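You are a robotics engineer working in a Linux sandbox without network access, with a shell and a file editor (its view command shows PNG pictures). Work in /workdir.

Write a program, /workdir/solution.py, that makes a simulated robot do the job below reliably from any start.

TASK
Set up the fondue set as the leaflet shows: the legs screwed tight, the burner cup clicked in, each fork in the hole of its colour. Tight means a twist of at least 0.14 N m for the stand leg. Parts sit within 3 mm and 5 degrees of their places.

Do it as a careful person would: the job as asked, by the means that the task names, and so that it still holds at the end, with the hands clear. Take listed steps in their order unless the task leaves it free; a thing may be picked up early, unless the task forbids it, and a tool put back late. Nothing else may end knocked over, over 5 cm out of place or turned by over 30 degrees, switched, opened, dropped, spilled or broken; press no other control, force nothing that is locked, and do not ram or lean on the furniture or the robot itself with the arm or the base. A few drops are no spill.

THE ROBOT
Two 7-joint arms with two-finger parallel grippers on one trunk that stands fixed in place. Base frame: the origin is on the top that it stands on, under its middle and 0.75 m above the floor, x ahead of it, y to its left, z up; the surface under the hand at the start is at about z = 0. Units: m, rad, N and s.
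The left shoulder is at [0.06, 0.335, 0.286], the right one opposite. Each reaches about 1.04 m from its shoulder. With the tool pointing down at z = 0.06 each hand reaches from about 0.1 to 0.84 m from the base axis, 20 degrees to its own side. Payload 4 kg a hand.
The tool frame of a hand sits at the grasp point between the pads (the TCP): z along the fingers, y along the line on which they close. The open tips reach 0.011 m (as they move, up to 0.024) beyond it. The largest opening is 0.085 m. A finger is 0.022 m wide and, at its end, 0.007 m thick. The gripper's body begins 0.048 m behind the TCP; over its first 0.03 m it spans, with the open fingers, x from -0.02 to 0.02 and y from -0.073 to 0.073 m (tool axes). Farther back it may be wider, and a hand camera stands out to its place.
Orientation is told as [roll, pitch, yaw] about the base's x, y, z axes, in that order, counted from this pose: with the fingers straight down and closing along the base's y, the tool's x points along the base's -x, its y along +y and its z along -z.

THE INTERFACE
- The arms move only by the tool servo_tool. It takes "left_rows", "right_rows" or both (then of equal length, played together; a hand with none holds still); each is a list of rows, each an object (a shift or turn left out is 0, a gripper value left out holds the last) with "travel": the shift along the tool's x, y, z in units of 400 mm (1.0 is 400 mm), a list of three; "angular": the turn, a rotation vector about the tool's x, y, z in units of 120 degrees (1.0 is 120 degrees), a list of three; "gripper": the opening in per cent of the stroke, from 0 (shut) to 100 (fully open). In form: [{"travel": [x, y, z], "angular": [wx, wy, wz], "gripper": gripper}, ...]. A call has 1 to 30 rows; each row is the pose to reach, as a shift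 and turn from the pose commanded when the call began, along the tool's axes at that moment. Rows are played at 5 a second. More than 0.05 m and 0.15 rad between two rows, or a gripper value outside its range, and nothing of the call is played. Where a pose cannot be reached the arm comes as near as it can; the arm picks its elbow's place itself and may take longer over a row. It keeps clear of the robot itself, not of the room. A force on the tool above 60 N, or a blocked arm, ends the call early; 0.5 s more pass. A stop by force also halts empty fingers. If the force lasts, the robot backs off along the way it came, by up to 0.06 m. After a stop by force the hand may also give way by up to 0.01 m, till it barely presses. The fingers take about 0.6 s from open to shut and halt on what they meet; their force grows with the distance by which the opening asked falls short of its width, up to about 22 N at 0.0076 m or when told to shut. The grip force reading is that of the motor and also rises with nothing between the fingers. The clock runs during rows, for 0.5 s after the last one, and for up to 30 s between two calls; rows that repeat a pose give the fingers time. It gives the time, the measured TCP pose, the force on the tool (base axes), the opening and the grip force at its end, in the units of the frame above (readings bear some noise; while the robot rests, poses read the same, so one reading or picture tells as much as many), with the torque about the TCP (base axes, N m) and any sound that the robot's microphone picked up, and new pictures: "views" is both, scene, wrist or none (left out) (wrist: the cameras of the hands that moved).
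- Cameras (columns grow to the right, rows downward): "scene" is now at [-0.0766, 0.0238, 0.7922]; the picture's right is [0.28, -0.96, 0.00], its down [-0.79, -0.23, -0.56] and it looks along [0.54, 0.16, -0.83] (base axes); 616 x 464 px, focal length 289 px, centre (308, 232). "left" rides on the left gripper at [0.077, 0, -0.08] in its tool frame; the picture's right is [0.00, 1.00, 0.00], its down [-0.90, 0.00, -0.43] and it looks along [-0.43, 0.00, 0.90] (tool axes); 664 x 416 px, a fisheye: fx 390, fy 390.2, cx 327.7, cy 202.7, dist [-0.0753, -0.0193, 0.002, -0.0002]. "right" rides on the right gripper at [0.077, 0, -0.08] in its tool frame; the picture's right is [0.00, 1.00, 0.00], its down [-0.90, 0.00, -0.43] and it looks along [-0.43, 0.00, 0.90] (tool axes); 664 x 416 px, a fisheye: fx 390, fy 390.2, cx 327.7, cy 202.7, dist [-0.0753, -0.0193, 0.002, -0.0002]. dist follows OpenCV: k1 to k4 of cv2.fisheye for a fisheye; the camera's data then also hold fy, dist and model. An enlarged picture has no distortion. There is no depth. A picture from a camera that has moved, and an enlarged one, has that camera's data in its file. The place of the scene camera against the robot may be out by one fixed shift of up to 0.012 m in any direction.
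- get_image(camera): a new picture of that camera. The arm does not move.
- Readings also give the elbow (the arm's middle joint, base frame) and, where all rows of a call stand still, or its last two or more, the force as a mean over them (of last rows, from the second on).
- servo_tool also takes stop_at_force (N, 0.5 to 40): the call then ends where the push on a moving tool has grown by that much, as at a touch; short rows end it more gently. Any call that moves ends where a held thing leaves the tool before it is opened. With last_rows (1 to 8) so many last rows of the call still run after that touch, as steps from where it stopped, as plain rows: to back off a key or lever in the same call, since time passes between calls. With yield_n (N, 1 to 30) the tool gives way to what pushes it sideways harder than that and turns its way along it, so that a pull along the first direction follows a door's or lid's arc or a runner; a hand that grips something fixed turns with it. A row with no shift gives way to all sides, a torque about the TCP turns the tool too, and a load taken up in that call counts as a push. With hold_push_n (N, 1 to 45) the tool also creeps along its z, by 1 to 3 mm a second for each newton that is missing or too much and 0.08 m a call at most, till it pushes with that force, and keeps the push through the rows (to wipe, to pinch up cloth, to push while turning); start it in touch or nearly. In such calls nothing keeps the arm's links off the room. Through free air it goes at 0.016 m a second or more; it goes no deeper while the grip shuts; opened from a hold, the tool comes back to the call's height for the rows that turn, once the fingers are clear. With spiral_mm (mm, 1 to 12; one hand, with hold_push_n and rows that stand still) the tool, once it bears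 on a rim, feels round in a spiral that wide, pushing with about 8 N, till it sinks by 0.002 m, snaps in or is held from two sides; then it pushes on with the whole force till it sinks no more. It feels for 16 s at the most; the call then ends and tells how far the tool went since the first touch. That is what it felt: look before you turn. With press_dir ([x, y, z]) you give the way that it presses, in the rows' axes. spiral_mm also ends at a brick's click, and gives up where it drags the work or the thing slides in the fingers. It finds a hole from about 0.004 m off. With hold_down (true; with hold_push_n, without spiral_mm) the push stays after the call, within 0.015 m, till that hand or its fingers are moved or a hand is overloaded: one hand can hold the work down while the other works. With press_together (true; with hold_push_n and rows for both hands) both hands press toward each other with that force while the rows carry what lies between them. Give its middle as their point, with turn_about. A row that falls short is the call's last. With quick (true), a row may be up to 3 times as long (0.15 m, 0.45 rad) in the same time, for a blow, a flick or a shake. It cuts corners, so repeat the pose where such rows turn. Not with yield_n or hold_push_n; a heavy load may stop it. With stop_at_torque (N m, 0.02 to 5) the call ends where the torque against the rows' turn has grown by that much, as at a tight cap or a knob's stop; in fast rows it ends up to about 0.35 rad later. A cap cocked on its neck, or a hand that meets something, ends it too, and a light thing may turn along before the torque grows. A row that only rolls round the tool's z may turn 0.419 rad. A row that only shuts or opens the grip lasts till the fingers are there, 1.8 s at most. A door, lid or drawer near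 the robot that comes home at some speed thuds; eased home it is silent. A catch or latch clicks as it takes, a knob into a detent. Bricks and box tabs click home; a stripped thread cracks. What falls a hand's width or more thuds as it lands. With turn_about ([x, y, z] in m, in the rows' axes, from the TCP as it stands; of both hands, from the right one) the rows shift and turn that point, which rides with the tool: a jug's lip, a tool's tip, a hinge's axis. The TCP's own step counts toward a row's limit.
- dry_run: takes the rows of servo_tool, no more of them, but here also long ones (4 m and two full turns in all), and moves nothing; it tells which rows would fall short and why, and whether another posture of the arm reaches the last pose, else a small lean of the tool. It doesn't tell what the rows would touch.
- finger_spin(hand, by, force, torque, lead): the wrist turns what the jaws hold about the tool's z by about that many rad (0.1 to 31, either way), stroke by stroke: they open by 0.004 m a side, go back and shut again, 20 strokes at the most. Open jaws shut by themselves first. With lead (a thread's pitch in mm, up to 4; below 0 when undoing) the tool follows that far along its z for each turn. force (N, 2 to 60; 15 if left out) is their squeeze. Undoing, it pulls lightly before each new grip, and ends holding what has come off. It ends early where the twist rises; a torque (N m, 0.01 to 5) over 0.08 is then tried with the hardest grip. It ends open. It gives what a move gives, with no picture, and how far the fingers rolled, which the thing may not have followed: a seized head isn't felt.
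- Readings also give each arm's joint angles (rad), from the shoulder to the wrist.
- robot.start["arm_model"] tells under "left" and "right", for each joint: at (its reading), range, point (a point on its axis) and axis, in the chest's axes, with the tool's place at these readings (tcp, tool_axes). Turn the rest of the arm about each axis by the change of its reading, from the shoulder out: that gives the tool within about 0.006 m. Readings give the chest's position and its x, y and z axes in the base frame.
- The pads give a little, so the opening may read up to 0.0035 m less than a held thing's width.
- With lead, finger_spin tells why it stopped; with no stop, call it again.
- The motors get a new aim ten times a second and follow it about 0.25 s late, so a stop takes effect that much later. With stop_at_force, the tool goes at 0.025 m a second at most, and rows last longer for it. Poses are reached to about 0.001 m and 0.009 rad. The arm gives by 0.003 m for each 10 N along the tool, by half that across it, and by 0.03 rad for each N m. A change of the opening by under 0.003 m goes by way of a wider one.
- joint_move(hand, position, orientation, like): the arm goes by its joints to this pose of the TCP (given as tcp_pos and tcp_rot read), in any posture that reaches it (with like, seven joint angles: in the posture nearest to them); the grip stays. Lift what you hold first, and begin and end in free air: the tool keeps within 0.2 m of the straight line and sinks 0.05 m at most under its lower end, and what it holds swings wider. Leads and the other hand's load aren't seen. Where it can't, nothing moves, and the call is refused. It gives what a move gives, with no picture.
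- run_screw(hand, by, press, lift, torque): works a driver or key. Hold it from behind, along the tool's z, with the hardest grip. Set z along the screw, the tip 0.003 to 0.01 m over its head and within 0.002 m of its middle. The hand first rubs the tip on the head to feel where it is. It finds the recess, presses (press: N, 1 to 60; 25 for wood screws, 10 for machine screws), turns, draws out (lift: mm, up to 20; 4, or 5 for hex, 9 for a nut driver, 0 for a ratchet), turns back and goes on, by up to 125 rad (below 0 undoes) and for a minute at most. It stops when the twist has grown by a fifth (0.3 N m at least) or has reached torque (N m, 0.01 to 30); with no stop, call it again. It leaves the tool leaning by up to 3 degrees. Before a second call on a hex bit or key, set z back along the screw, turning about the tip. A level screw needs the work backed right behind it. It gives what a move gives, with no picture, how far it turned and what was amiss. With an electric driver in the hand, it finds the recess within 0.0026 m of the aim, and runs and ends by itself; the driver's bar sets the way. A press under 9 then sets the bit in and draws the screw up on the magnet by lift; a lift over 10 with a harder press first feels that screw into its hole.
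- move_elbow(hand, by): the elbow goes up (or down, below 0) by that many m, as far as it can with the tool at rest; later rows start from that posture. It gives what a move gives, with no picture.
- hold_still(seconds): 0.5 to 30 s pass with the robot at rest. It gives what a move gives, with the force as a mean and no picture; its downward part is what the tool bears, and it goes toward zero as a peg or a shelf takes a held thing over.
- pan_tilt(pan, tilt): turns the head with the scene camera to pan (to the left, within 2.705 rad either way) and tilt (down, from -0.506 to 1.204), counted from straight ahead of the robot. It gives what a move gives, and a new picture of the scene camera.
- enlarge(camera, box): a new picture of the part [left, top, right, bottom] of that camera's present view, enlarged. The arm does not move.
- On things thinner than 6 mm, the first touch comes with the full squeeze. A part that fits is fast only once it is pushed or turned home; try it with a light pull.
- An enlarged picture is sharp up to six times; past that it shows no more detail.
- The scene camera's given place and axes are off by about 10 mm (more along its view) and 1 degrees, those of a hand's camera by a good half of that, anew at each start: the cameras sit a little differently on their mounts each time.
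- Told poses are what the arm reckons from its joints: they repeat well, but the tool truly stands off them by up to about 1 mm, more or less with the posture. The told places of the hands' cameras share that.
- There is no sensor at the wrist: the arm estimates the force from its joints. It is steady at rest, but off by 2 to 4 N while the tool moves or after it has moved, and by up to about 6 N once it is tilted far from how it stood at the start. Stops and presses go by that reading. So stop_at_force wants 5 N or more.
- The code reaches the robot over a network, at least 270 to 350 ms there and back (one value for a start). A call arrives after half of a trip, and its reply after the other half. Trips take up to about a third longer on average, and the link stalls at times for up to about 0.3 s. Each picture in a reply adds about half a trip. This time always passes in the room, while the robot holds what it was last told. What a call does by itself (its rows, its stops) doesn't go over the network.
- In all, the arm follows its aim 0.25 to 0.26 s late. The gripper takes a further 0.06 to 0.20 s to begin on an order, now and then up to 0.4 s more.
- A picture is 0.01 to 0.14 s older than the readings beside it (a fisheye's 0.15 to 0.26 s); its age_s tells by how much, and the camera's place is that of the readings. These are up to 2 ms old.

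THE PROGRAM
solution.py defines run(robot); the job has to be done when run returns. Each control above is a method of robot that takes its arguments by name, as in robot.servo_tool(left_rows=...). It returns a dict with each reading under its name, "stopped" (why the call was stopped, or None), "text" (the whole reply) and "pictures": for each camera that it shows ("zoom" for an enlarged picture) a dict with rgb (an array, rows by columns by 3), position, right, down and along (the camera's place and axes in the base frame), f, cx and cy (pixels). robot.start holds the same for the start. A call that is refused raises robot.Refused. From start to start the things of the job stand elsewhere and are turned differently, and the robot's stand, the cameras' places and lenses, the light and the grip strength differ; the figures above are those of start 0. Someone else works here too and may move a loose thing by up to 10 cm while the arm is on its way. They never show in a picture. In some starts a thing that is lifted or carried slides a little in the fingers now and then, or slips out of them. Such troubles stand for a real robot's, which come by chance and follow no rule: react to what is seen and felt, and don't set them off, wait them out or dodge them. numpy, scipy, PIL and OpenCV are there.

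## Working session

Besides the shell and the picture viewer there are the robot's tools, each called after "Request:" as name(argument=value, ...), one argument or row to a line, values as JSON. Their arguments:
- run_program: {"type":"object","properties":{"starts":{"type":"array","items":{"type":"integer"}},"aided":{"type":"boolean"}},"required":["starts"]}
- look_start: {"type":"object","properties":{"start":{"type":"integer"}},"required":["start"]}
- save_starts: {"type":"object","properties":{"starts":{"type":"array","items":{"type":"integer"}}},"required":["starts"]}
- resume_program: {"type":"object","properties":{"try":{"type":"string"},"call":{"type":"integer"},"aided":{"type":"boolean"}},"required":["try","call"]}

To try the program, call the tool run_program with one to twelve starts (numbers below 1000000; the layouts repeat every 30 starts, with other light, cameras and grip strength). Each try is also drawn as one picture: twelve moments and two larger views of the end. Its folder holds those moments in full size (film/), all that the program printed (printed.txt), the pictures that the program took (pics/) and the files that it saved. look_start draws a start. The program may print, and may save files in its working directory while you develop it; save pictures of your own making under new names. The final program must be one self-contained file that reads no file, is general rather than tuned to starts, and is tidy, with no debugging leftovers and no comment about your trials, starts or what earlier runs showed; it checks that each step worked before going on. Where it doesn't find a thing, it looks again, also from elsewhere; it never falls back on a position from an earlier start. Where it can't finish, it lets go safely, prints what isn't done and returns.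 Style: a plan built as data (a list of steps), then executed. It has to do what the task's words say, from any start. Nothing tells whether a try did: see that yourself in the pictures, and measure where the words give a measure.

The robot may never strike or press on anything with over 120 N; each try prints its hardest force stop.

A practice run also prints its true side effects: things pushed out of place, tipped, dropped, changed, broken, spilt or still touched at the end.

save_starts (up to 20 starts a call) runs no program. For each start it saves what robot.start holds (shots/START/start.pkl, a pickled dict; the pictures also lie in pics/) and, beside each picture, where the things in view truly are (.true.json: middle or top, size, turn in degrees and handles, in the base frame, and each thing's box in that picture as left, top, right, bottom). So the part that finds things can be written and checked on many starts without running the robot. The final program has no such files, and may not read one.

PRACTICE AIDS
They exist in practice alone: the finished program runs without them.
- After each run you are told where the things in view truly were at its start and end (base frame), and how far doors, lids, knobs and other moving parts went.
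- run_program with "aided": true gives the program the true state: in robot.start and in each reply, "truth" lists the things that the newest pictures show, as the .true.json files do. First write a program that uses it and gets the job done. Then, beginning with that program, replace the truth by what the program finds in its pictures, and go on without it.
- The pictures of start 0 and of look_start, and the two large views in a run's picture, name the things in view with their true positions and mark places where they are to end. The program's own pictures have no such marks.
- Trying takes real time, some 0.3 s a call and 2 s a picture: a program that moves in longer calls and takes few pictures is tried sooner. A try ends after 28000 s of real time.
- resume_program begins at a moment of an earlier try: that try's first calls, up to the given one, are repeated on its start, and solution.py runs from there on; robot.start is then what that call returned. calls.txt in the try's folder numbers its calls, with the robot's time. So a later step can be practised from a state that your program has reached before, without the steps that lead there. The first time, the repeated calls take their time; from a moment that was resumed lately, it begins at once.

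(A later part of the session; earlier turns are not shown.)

```bash
cd /workdir; wc -l src/*; cat src/a_base.py
```

```text
  109 src/a2_outline.py
  283 src/a_base.py
  223 src/b_parts.py
  262 src/c_vision.py
  176 src/d_hand.py
  144 src/e_plan.py
  216 src/f_bench.py
  433 src/g_job.py
   31 src/h_run.py
 1877 total
"""Sets up the fondue set as its leaflet shows.

Parts are found and measured by fitting their outlines to camera pictures. Grasps and arm
postures are chosen against a simple model of the room. PLAN, at the end, lists the steps.
Lengths are in metres and angles in radians; poses are 4 x 4 matrices in the base frame.
"""
import math
import re
from dataclasses import dataclass
from typing import Callable

import cv2
import numpy as np
from scipy.spatial.transform import Rotation

# ------------------------------------------------------------------------------ geometry

X, Y, Z = np.eye(3)
DOWN = np.diag([-1.0, 1.0, -1.0, 1.0])  # the tool's pose at roll = pitch = yaw = 0
THIRD = 2 * math.pi / 3


class Setback(Exception):
    """Something did not work; the step may be tried again."""


class Awkward(Setback):
    """A part cannot be taken so that it can be brought where it is wanted."""


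class Hopeless(Exception):
    """The job cannot be finished."""


def shift(x=0.0, y=0.0, z=0.0):
    pose = np.eye(4)
    pose[:3, 3] = x, y, z
    return pose


def spin(axis, angle):
    """Rotation matrices about a unit axis, for one angle or an array of angles."""
    cross = np.array([[0, -axis[2], axis[1]], [axis[2], 0, -axis[0]], [-axis[1], axis[0], 0]])
    angle = np.asarray(angle, float)[..., None, None]
    return np.eye(3) + np.sin(angle) * cross + (1 - np.cos(angle)) * (cross @ cross)


def frame(position, axes):
    pose = shift(*position)
    pose[:3, :3] = axes
    return pose


def turn(axis, angle):
    return frame((0, 0, 0), spin(axis, angle))


def twist(values):
    """The pose for a shift (first three values) and a rotation vector (last three)."""
    return frame(values[:3], cv2.Rodrigues(np.array(values[3:], float))[0])


def untwist(pose):
    return np.r_[pose[:3, 3], Rotation.from_matrix(pose[:3, :3]).as_rotvec()]


def inverse(pose):
    return frame(-pose[:3, :3].T @ pose[:3, 3], pose[:3, :3].T)


def apply(pose, points):
    return np.asarray(points) @ pose[:3, :3].T + pose[:3, 3]


def raised(pose, height):
    return shift(z=height) @ pose


def apart(a, b):
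    """Distance and angle between two poses."""
    step = untwist(inverse(a) @ b)
    return np.linalg.norm(step[:3]), np.linalg.norm(step[3:])


def unit(vector):
    return vector / (np.linalg.norm(vector, axis=-1, keepdims=True) + 1e-12)


def lean(pose):
    """Angle between the pose's z axis and the vertical."""
    return math.acos(np.clip(pose[2, 2], -1, 1))


def heading(vector):
    return math.atan2(vector[1], vector[0])


def around(count):
    return np.arange(count) * 2 * math.pi / count


# ------------------------------------------------------------------------------ solids

@dataclass
class Solid:
    """A box, or (with a ring radius) a tube that may flare along its z axis, grown by a skin."""
    pose: np.ndarray
    half: tuple
    ring: float = -1.0
    flare: float = 0.0
    skin: float = 0.0

    def at(self, pose):
        return Solid(pose @ self.pose, self.half, self.ring, self.flare, self.skin)

    def balls(self):
        """Points (with radius 0) that cover the outside of the solid."""
        points = []
        for z in np.linspace(-self.half[2], self.half[2], 2 + int(self.half[2] / 0.01)):
            if self.ring < 0:
                points += [(x * self.half[0], y * self.half[1], z) for x in (-1, 0, 1) for y in (-1, 1)]
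            else:
                outer = self.ring + self.half[0] + self.flare * z
                points += [(outer * math.cos(a), outer * math.sin(a), z) for a in around(4 + int(outer * 250))]
        return np.c_[apply(self.pose, points), np.zeros(len(points))]


def box(xs, ys, zs):
    middle = [(a + b) / 2 for a, b in (xs, ys, zs)]
    return Solid(shift(*middle), tuple(abs(b - a) / 2 for a, b in (xs, ys, zs)))


def tube(inner, outer, low, high, flare=0.0):
    wall, ring = ((outer - inner) / 2, (outer + inner) / 2) if inner else (outer, 0.0)
    return Solid(shift(z=(low + high) / 2), (wall, 1.0, (high - low) / 2), ring, flare)


def capsule(a, b, radius):
    a, b = np.asarray(a, float), np.asarray(b, float)
    along = unit(b - a)
    side = unit(np.cross(along, X if abs(along[0]) < 0.9 else Y))
    axes = np.array([side, np.cross(along, side), along]).T
    return Solid(frame((a + b) / 2, axes), (0, 0, np.linalg.norm(b - a) / 2), skin=radius)


class Obstacles:
    """Signed distances to a list of solids."""

    def __init__(self, solids):
        self.poses = np.array([inverse(s.pose) for s in solids])
        self.half = np.array([s.half for s in solids], float)
        self.ring, self.flare, self.skin = np.array([(s.ring, s.flare, s.skin) for s in solids]).T

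    def each(self, points, which=slice(None)):
        poses, ring = self.poses[which], self.ring[which]
        local = poses[:, :3, :3] @ points.T + poses[:, :3, 3:]
        tubes = ring >= 0
        x, y, z = local[tubes].transpose(1, 0, 2)
        local[tubes, 0] = np.hypot(x, y) - ring[tubes, None] - self.flare[which][tubes, None] * z
        local = np.abs(local) - self.half[which][:, :, None]
        outside = np.sqrt((np.maximum(local, 0) ** 2).sum(1))
        return outside + np.minimum(local.max(1), 0) - self.skin[which][:, None]

    def gaps(self, balls, far=0.05):
        """The gap between each ball (x, y, z, radius) and the nearest solid, up to far."""
        points, middle = balls[:, :3], balls[:, :3].mean(0)
        spread = (np.linalg.norm(points - middle, axis=1) + balls[:, 3]).max()
        near = np.flatnonzero(self.each(middle[None])[:, 0] < spread + far)
        if not len(near):
            return np.full(len(balls), far)
        return np.minimum(self.each(points, near).min(0) - balls[:, 3], far)


def carried(pose, balls):
    return np.c_[apply(pose, balls[:, :3]), balls[:, 3]]


# ------------------------------------------------------------------------------ arm and gripper

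STROKE = 0.085
PAD_LENGTH, PAD_SEAM, PAD_THICKNESS = 0.0378, 0.0015, 0.0066
PAD_NOSE = 0.0092, 0.0014     # where the pad's rounded end shows against the background
SWIVELS = np.array([0, -0.3, 0.3, -0.6, 0.6, -0.95, 0.95])


def fingertip(opening):
    """How far the fingertips reach beyond the TCP."""
    return 0.0245 - 0.0575 + math.sqrt(0.0575 ** 2 - (opening / 2 - 0.006) ** 2)


def gripper_balls(opening):
    """The gripper and wrist in tool axes; all but the fingers are grown by a margin."""
    half, tip = opening / 2, fingertip(opening)
    side = [(x, y, tip, 0) for x in (-0.007, 0, 0.007) for y in (half, half + 0.0066)]
    side += [(x, y, tip - d, 0) for x in (-0.011, 0, 0.011) for y in (half, half + 0.0066)
             for d in (0.004, 0.011, 0.019, 0.028, PAD_LENGTH)]
    side += [(x, half + 0.013, tip - d, 0) for x in (-0.0075, 0, 0.0075) for d in (0.008, 0.02, 0.033)]
    for k in np.linspace(0, 1, 4):
        inner = (1 - k) * np.array([half + 0.007, tip - 0.05]) + k * np.array([0.013, -0.066])
        outer = (1 - k) * np.array([half + 0.026, tip - 0.051]) + k * np.array([0.06 + half / 6, -0.075])
        for x in (-0.014, 0, 0.014):
            side += [(x, *inner, 0.008), (x * 0.7, *(inner + outer) / 2, 0.008), (x * 0.7, *outer, 0.009)]
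    side = np.array(side)
    body = [(0, 0, -0.07, 0.025), (0, 0, -0.1, 0.044), (-0.042, 0, -0.11, 0.03),
            (0.083, 0, -0.093, 0.025), (0.055, 0, -0.115, 0.015)]
    body += [(0.056, y, -0.152, 0.026) for y in (-0.028, 0, 0.028)]
    body += [(0, 0, z, 0.055) for z in (-0.14, -0.18, -0.22, -0.26, -0.31)]
    return np.vstack([side, side * [1, -1, 1, 1], body])


def link_balls(shoulder, elbow, wrist):
    """Upper arm and forearm, grown by a margin, for arrays of elbow and wrist places."""
    points = [shoulder + k * (elbow - shoulder) for k in (0.4, 0.6, 0.8, 1.0)]
    points += [elbow + k * (wrist - elbow) for k in (0.25, 0.5, 0.75, 1.0)]
    points = np.stack(points, -2)
    return np.concatenate([points, np.full(points.shape[:-1] + (1,), 0.07)], -1)


class Arm:
    """Kinematics of one arm, taken from the robot's own model."""

    def __init__(self, model, chest):
        self.limits = np.array(model["range"])
        self.points = np.array(model["point"]) + chest
        self.axes = unit(np.array(model["axis"]))
        self.tool = frame(np.array(model["tcp"]) + chest, np.array(model["tool_axes"]).T)
        points, axes, tool = self.forward(-np.array([model["at"]]))
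        self.points, self.axes, self.tool = points[0], axes[0], tool[0]
        self.signs = np.sign(self.axes.sum(1))
        self.shoulder = np.r_[self.points[0, :2], self.points[1, 2]]
        self.upper, self.fore, self.hand = np.diff(np.r_[self.points[1::2, 2], self.tool[2, 3]])

    def forward(self, postures):
        """Joint places, joint axes and tool poses for an array of postures."""
        rotation, offset = np.tile(np.eye(3), (len(postures), 1, 1)), np.zeros((len(postures), 3))
        points, axes = [], []
        for point, axis, angle in zip(self.points, self.axes, postures.T):
            points.append(rotation @ point + offset)
            axes.append(rotation @ axis)
            rotation = rotation @ spin(axis, angle)
            offset = points[-1] - rotation @ point
        tool = np.tile(np.eye(4), (len(postures), 1, 1))
        tool[:, :3, :3] = rotation @ self.tool[:3, :3]
        tool[:, :3, 3] = rotation @ self.tool[:3, 3] + offset
        return np.stack(points, 1), np.stack(axes, 1), tool

    def postures(self, pose):
        """Approximate postures [branch, swivel, joint] and their links; None if out of reach."""
        wrist = pose[:3, 3] - self.hand * pose[:3, 2]
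        span = np.linalg.norm(wrist - self.shoulder)
        if not 0.258 < span < self.upper + self.fore - 0.02:
            return None
        along = (wrist - self.shoulder) / span
        up = unit(Z - along[2] * along)
        foot = (span ** 2 + self.upper ** 2 - self.fore ** 2) / (2 * span)
        out = np.outer(np.cos(SWIVELS), up) + np.outer(np.sin(SWIVELS), np.cross(along, up))
        elbow = self.shoulder + foot * along + math.sqrt(self.upper ** 2 - foot ** 2) * out
        upper, fore = unit(elbow - self.shoulder), unit(wrist - elbow)
        q1, q2 = np.arctan2(upper[:, 1], upper[:, 0]), np.arccos(upper[:, 2])
        axes = spin(Z, q1) @ spin(Y, q2)
        local = np.einsum("nij,ni->nj", axes, fore)
        q3, q4 = np.arctan2(local[:, 1], local[:, 0]), np.arccos(local[:, 2])
        rest = (axes @ spin(Z, q3) @ spin(Y, q4)).transpose(0, 2, 1) @ pose[:3, :3] @ self.tool[:3, :3].T
        q5, q6 = np.arctan2(rest[:, 1, 2], rest[:, 0, 2]), np.arccos(np.clip(rest[:, 2, 2], -1, 1))
        q7 = np.arctan2(rest[:, 2, 1], -rest[:, 2, 0])
        pi = math.pi
        branches = [[q1 + a * pi, q2 * (1 - 2 * a), q3 + a * pi, q4, q5 + b * pi, q6 * (1 - 2 * b), q7 + b * pi]
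                    for a in (0, 1) for b in (0, 1)]
        postures = np.array(branches).transpose(0, 2, 1) * self.signs
        return (postures + pi) % (2 * pi) - pi, link_balls(self.shoulder, elbow, wrist)

    def settle(self, posture, pose):
        """The exact posture for the pose next to an approximate one."""
        for _ in range(6):
            points, axes, tool = (a[0] for a in self.forward(posture[None]))
            miss = np.r_[pose[:3, 3] - tool[:3, 3], 0.3 * untwist(pose @ inverse(tool))[3:]]
            rates = np.c_[np.cross(axes, tool[:3, 3] - points), 0.3 * axes].T
            posture = posture + rates.T @ np.linalg.solve(rates @ rates.T + 1e-5 * np.eye(6), miss)
        return posture

    def slack(self, postures):
        """How far each joint is from the end of its range."""
        return np.minimum(postures - self.limits[:, 0], self.limits[:, 1] - postures)
```

```bash
cd /workdir; cat src/b_parts.py
```

```text
# ------------------------------------------------------------------------------ the parts

@dataclass
class Hold:
    """How an upright part is held: across it, or by its wall at a radius from its axis."""
    width: float
    low: float              # height on the part that the fingertips reach down to
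    slack: float            # how much wider than the part the fingers open
    radius: float = 0.0
    slope: float = 0.0      # of the wall
    bearings: tuple = tuple(around(24))


@dataclass
class Paint:
    """Points in or beside a part that show, or do not show, one of some colours."""
    colours: str
    points: np.ndarray
    wanted: bool = True


def dots(radius, *heights, count=8):
    """Points on circles round the axis; sizes in mm."""
    return np.array([(radius * math.cos(a), radius * math.sin(a), z) for z in heights for a in around(count)]) / 1000


@dataclass
class Rest:
    """A way in which a part rests, and its colours then. The first of them lie over the origin."""
    pose: np.ndarray
    paint: tuple


def upright(*paint):
    return Rest(np.eye(4), paint)


def lying(middle, height, slope, *paint):
    """A part on its side, with a point of its axis at some height over the origin."""
    return Rest(shift(z=height) @ turn(X, math.pi / 2 + slope) @ shift(z=-middle), paint)


@dataclass(eq=False)
class Kind:
    """The shape of a part, in a frame with z along its axis and the origin at its lower end."""
    name: str
    solids: list
    outline: Outline
    rests: list = None                   # the usual one first
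    hold: Hold = None
    depth: float = 0.0                   # how far it goes into or over what takes it
    play: float = 0.003                  # from how far over its place it may be let go
    period: float = 0.0                  # the turn after which it looks the same; 0 if it is round
    waist: float = None                  # where along its axis it is held when it lies

    def rest_like(self, pose):
        return min(self.rests, key=lambda rest: abs(rest.pose[2, 2] - pose[2, 2]) + 10 * abs(rest.pose[2, 3] - pose[2, 3]))

    def balls(self):
        return np.vstack([solid.balls() for solid in self.solids])

    def turns(self, pose):
        """Poses, turned about the axis, that are as good as a given one."""
        return [pose @ turn(Z, angle) for angle in np.arange(0, 6.28, self.period or math.pi / 12)]

    def turned_like(self, pose, other):
        """Of the poses that are as good as a given one, the nearest to another."""
        way = inverse(pose) @ other
        angle = math.atan2(way[1, 0] - way[0, 1], way[0, 0] + way[1, 1])
        return pose @ turn(Z, round(angle / self.period) * self.period if self.period else angle)

    def bulk(self):
        return np.ptp(self.balls()[:, :3], axis=0).prod()


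BOARD_TOP = 0.018
HOLDER_TOP = 0.128
STUDS = [apply(turn(Z, a), [0.075, 0, 0]) for a in around(3)]
HOLES = [np.array([(k - 2.5) * 0.031, -0.155, 0]) for k in range(6)]
FORK_COLOURS = ("red", "yellow", "green", "blue", "white", "purple")
METAL = "grey dark"

BOARD = Kind(
    "board",
    [box((-0.1075, 0.1075), (-0.1845, 0.099), (0, 0.0165)), tube(0.029, 0.0335, BOARD_TOP, 0.0218),
     box((-0.105, 0.105), (-0.173, -0.137), (0.114, HOLDER_TOP))]
    + [tube(0, 0.005, BOARD_TOP, 0.114).at(shift(x, -0.155)) for x in (-0.097, 0.097)]
    + [tube(0, 0.003, BOARD_TOP, 0.028).at(shift(*stud)) for stud in STUDS],
    rectangle((-0.1077, 0.1077), (-0.1846, 0.0988), 0.0165, 0.016, 20)
    + turned((40, 18), (34, 18), (33.5, 22), (29.8, 22), (28.5, 19.5), (28.5, 18), (20, 18), ridges=CONTOUR)
    + repeated(turned((9, 18), (3, 18), (3, 27.5), (1.9, 30), (0, 30), ridges=CONTOUR), [shift(*s) for s in STUDS])
    + repeated(turned((20, 128.4), (13.6, 128.4), (5.9, 128.4), (5.9, 125)), [shift(*hole) for hole in HOLES]))
LEG = Kind(
    "leg", [tube(0, 0.0126, 0, 0.014), tube(0, 0.008, 0, 0.08), tube(0, 0.004, 0, 0.089), tube(0, 0.0025, 0, 0.093)],
    turned((0, 0), (13, 0), (12.3, 14), (8, 14), (8, 80), (4, 80), (4, 87.8), (2.4, 93), (0, 93)),
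    [upright(Paint(METAL, dots(5.5, 80)), Paint(METAL, dots(10, 14, count=12)), Paint(METAL, dots(19, 7, 80), False)),
     lying(0.045, 0.0102, 0.0625, Paint(METAL, dots(3, 39, 45, 51, count=2)),
           Paint(METAL, np.vstack([dots(3, 22, 30, 62, 74, count=2), dots(6, 7, count=2)])),
           Paint(METAL, np.vstack([dots(17, 28, 50, 72, count=2), dots(0, -9, 102, count=1)]), False))],
    Hold(0.016, 0.037, 0.022), depth=0.008, waist=0.05)
CUP = Kind(
    "burner cup", [tube(0.023, 0.0277, 0, 0.024), tube(0, 0.027, 0, 0.004)],
    turned((0, 0), (27.4, 0), (27.9, 23.9), (23.1, 23.9), (23.1, 20)),
    [upright(Paint("dark", dots(20, 6, 18)), Paint("dark", dots(40, 12), False))],
    Hold(0.056, 0.007, 0.016), depth=0.004)
TIN = Kind(
    "fuel tin", [tube(0, 0.0224, 0, 0.037)],
    turned((0, 1), (22.4, 1), (22.4, 4.5), (22.4, 30.5), (22.4, 36)) + turned((22.4, 37), (21.3, 38), (15.9, 38), (0, 38)),
    [upright(Paint("blue", dots(10, 38)), Paint("grey", dots(19, 38)))],
    Hold(0.045, 0.024, 0.016), depth=0.021)
DAMPER = Kind(
    "damper", [tube(0, 0.026, 0, 0.007), tube(0, 0.025, 0, 0.01), tube(0.009, 0.012, 0, 0.018)],
    turned((0, 0), (26.1, 0), (26.1, 7), (25, 10), (13, 10)) + turned((11, 18), (8.9, 18), (8.9, 15)),
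    [upright(Paint(METAL, dots(20, 7, count=12)), Paint(METAL, dots(35, 5), False), Paint("dark", dots(20, 10), False))],
    Hold(0.052, 0.0018, 0.016), depth=0.006)
RING = Kind(
    "pot ring",
    [tube(0.043, 0.049, 0, 0.016)]
    + [box((0.047, 0.068), (-0.008, 0.008), (0, 0.005)).at(turn(Z, a)) for a in around(3)]
    + [tube(0.0047, 0.0108, 0, 0.005).at(shift(*stud)) for stud in STUDS],
    turned((43, 3), (43, 0), (49, 0), (49, 15.8), (43, 15.8), (43, 13), ridges=CONTOUR)
    + repeated(turned((4.7, 3), (4.7, 0), (10.9, 0), (10.9, 5.2), (4.7, 5.2), (4.7, 3), ridges=CONTOUR).at(shift(0.075))
               + bar((0.051, 0.065), (-0.008, 0.008), (0.0005, 0.005)), [turn(Z, a) for a in around(3)]),
    [upright(Paint("dark", dots(46, 8, count=18)), Paint("dark", dots(26, 8), False),
             Paint("dark", np.vstack([dots(radius, 3, count=3) for radius in (60, 67, 83)])))],
    Hold(0.006, 0.002, 0.018, 0.046, bearings=tuple(a + b for a in around(3) for b in (-0.8, -0.52, -0.25))),
    depth=0.015, period=THIRD)
POT = Kind(
    "pot",
    [tube(0.052, 0.056, 0.012, 0.061, flare=0.08), tube(0, 0.052, 0.009, 0.013), tube(0, 0.042, 0, 0.012),
     box((0.058, 0.122), (-0.0095, 0.0095), (0.0422, 0.0565))],
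    turned((42, 9), (54.2, 13), (58, 61), (53.9, 61), (53.5, 56)) + bar((0.072, 0.115), (-0.0095, 0.0095), (0.0422, 0.0565)),
    [upright(Paint("red", dots(49, 20, 55)), Paint("red", dots(80, 36), False),
             Paint("dark", np.array([(x, y, 0.05) for x in (0.085, 0.1, 0.115) for y in (-0.005, 0.005)])))],
    Hold(0.004, 0.04, 0.02, 0.0553, 0.08), depth=0.008, period=2 * math.pi)
CROCK = Kind(
    "crock",
    [tube(0.0494, 0.0532, 0.045, 0.058), tube(0.05, 0.059, 0.0464, 0.0497), tube(0.0445, 0.049, 0, 0.046, flare=0.17),
     tube(0, 0.043, 0, 0.005)],
    turned((52, 46.4), (59, 46.4), (59, 49.7), (53.2, 49.7), (53.2, 58), (49.4, 58), (49.4, 55)),
    [upright(Paint("grey", np.vstack([dots(30, 20), dots(51, 48)])), Paint("grey", dots(74, 40), False))],
    Hold(0.0094, 0.044, 0.016, 0.0541), depth=0.046)
LID = Kind(
    "lid", [tube(0, 0.0535, 0.006, 0.009), tube(0, 0.048, 0, 0.009), tube(0, 0.006, 0, 0.025), tube(0, 0.0115, 0.025, 0.036)],
    turned((48, 6), (53.9, 6), (53.9, 9), (12, 11), ridges=CONTOUR)
    + turned((6, 25.3), (11.8, 25.3), (11.8, 34.6), (9.9, 37), (0, 37), ridges=CONTOUR),
    [upright(Paint("red", dots(46, 8, count=12)), Paint("red", dots(65, 8), False), Paint("dark", dots(6, 31)))],
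    Hold(0.024, 0.018, 0.02), depth=0.006)


def fork(colour):
    paint = [Paint(colour.replace("white", "grey"), points)
             for points in (dots(2, 136, 142, count=2), dots(3, 108, 122, 156, 170, count=2))]
    paint += [Paint(METAL, dots(0, 12, 40, 60, 86, 95, count=1)), Paint("grey", dots(7, 30, 70, count=2), False)]
    beside = dots(13, 70, 95, 120, 135, count=2)
    return Kind(
        f"{colour} fork",
        [tube(0, 0.0037, 0, 0.022), tube(0, 0.0017, 0, 0.09), tube(0, 0.0042, 0.09, 0.101), tube(0, 0.006, 0.101, 0.175)],
        turned((1.8, 24), (1.8, 82), (4.2, 89.5), (4.2, 101), (6.5, 101), (6.5, 173.6), (5, 176.4), (0, 177), ridges=CONTOUR)
        + repeated(straight((0.0034, 0, 0.006), (0.0036, 0, 0.023), X, X + Y, 5), [np.eye(4), turn(Z, math.pi)]),
        [lying(0.139, 0.022, 0, *paint, Paint("wood", beside, False)), lying(0.139, 0.0065, 0, *paint, Paint("wood", beside))],
        Hold(0.013, 0.125, 0.006), depth=0.101, play=0.02, waist=0.13)


FORKS = [fork(colour) for colour in FORK_COLOURS]
CRADLE = [box((-0.02, 0.02), (-0.022, -0.018), (0.043, 0.18))]     # a fork's share of its rack, in the fork's frame
CRADLE += [box((-0.02, 0.02), (-0.022, -0.006), (z, z + 0.008)) for z in (0.05, 0.107, 0.147)]
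CRADLE += [box((x, x + 0.008), (-0.022, 0.004), (z, z + 0.008)) for x in (-0.02, 0.012) for z in (0.05, 0.147)]
LEAFLET = Kind(
    "leaflet",
    [box((-0.21, 0.21), (0, 0.297), (-0.2, 0)).at(shift(0.004, 0, 0.007) @ turn(Z, -math.pi / 2) @ turn(X, math.pi / 3))],
    rectangle((-0.21, 0.21), (0, 0.297), 0, 0, 30).at(shift(0.004, 0, 0.007) @ turn(Z, -math.pi / 2) @ turn(X, math.pi / 3)))


@dataclass(eq=False)
class Part:
    name: str
    kind: Kind
    pose: np.ndarray = None     # None while it has not been found
    sure: float = 0.0           # how well it was made out, from 0 to 1
    lost_at: np.ndarray = None  # where to look first for a part that went missing, and may lie any way
    fitted: bool = False

    def solids(self):
        if self.pose is None:
            return []
        racked = self.kind in FORKS and self.pose[2, 1] > 0.95 and self.pose[2, 3] > 0.015
        return [solid.at(self.pose) for solid in self.kind.solids + (CRADLE if racked else [])]

    def lose(self):
        self.lost_at, self.pose, self.sure, self.fitted = self.middle() * [1, 1, 0], None, 0.0, False

    def middle(self):
        return apply(self.pose, [0, 0, self.kind.waist or self.kind.hold.low])


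STAND = [tube(0, 0.052, 0, 0.05), box((-0.09, 0.045), (-0.035, 0.035), (0, 0.13))]
STAND += [capsule((0.06, y, 0), (0.06, y, 0.29), 0.052) for y in (-0.33, 0.33)]
MAST = capsule((-0.02, 0, 0.1), (-0.09, 0, 0.85), 0.045)


def room(board):
    """The walls and the counter round the table, in whose middle the board is laid out."""
    solids = [box((-2, 2), (-1.6, -0.595), (-1, 2)), box((0.33, 1.3), (-2, 2), (-1, 2)),
              box((-0.3, 0.4), (0.595, 1.3), (-1, 0.19))]
    return [solid.at(shift(*apply(board, [0, -0.0425, 0]))) for solid in solids]


def grasps(part, tilt):
    """Tool poses that hold the part, with the tool tilted about the line its fingers close on."""
    hold, pose = part.kind.hold, part.pose
    tool = DOWN @ shift(z=0.008 - fingertip(hold.width))
    if lean(pose) > 1:
        along = unit(pose[:3, 2] * [1, 1, 0])
        spot = frame(apply(pose, [0, 0, part.kind.waist]), np.array([along, np.cross(Z, along), Z]).T)
        spot[2, 3] = max(spot[2, 3], 0.0015 + 0.008 * math.cos(tilt) + 0.009 * abs(math.sin(tilt)))
        return [spot @ turn(X, roll) @ turn(Y, tilt) @ turn(Z, side) @ tool
                for roll in (0, 0.15, -0.15, 0.27, -0.27, 0.37, -0.37) for side in (0, math.pi)]
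    height = hold.low + 0.008 * math.cos(tilt) + 0.009 * abs(math.sin(tilt))
    spot = shift(0, hold.radius, height) @ turn(X, -hold.slope) @ turn(Y, tilt) @ tool
    return [pose @ turn(Z, bearing) @ spot for bearing in hold.bearings]
```

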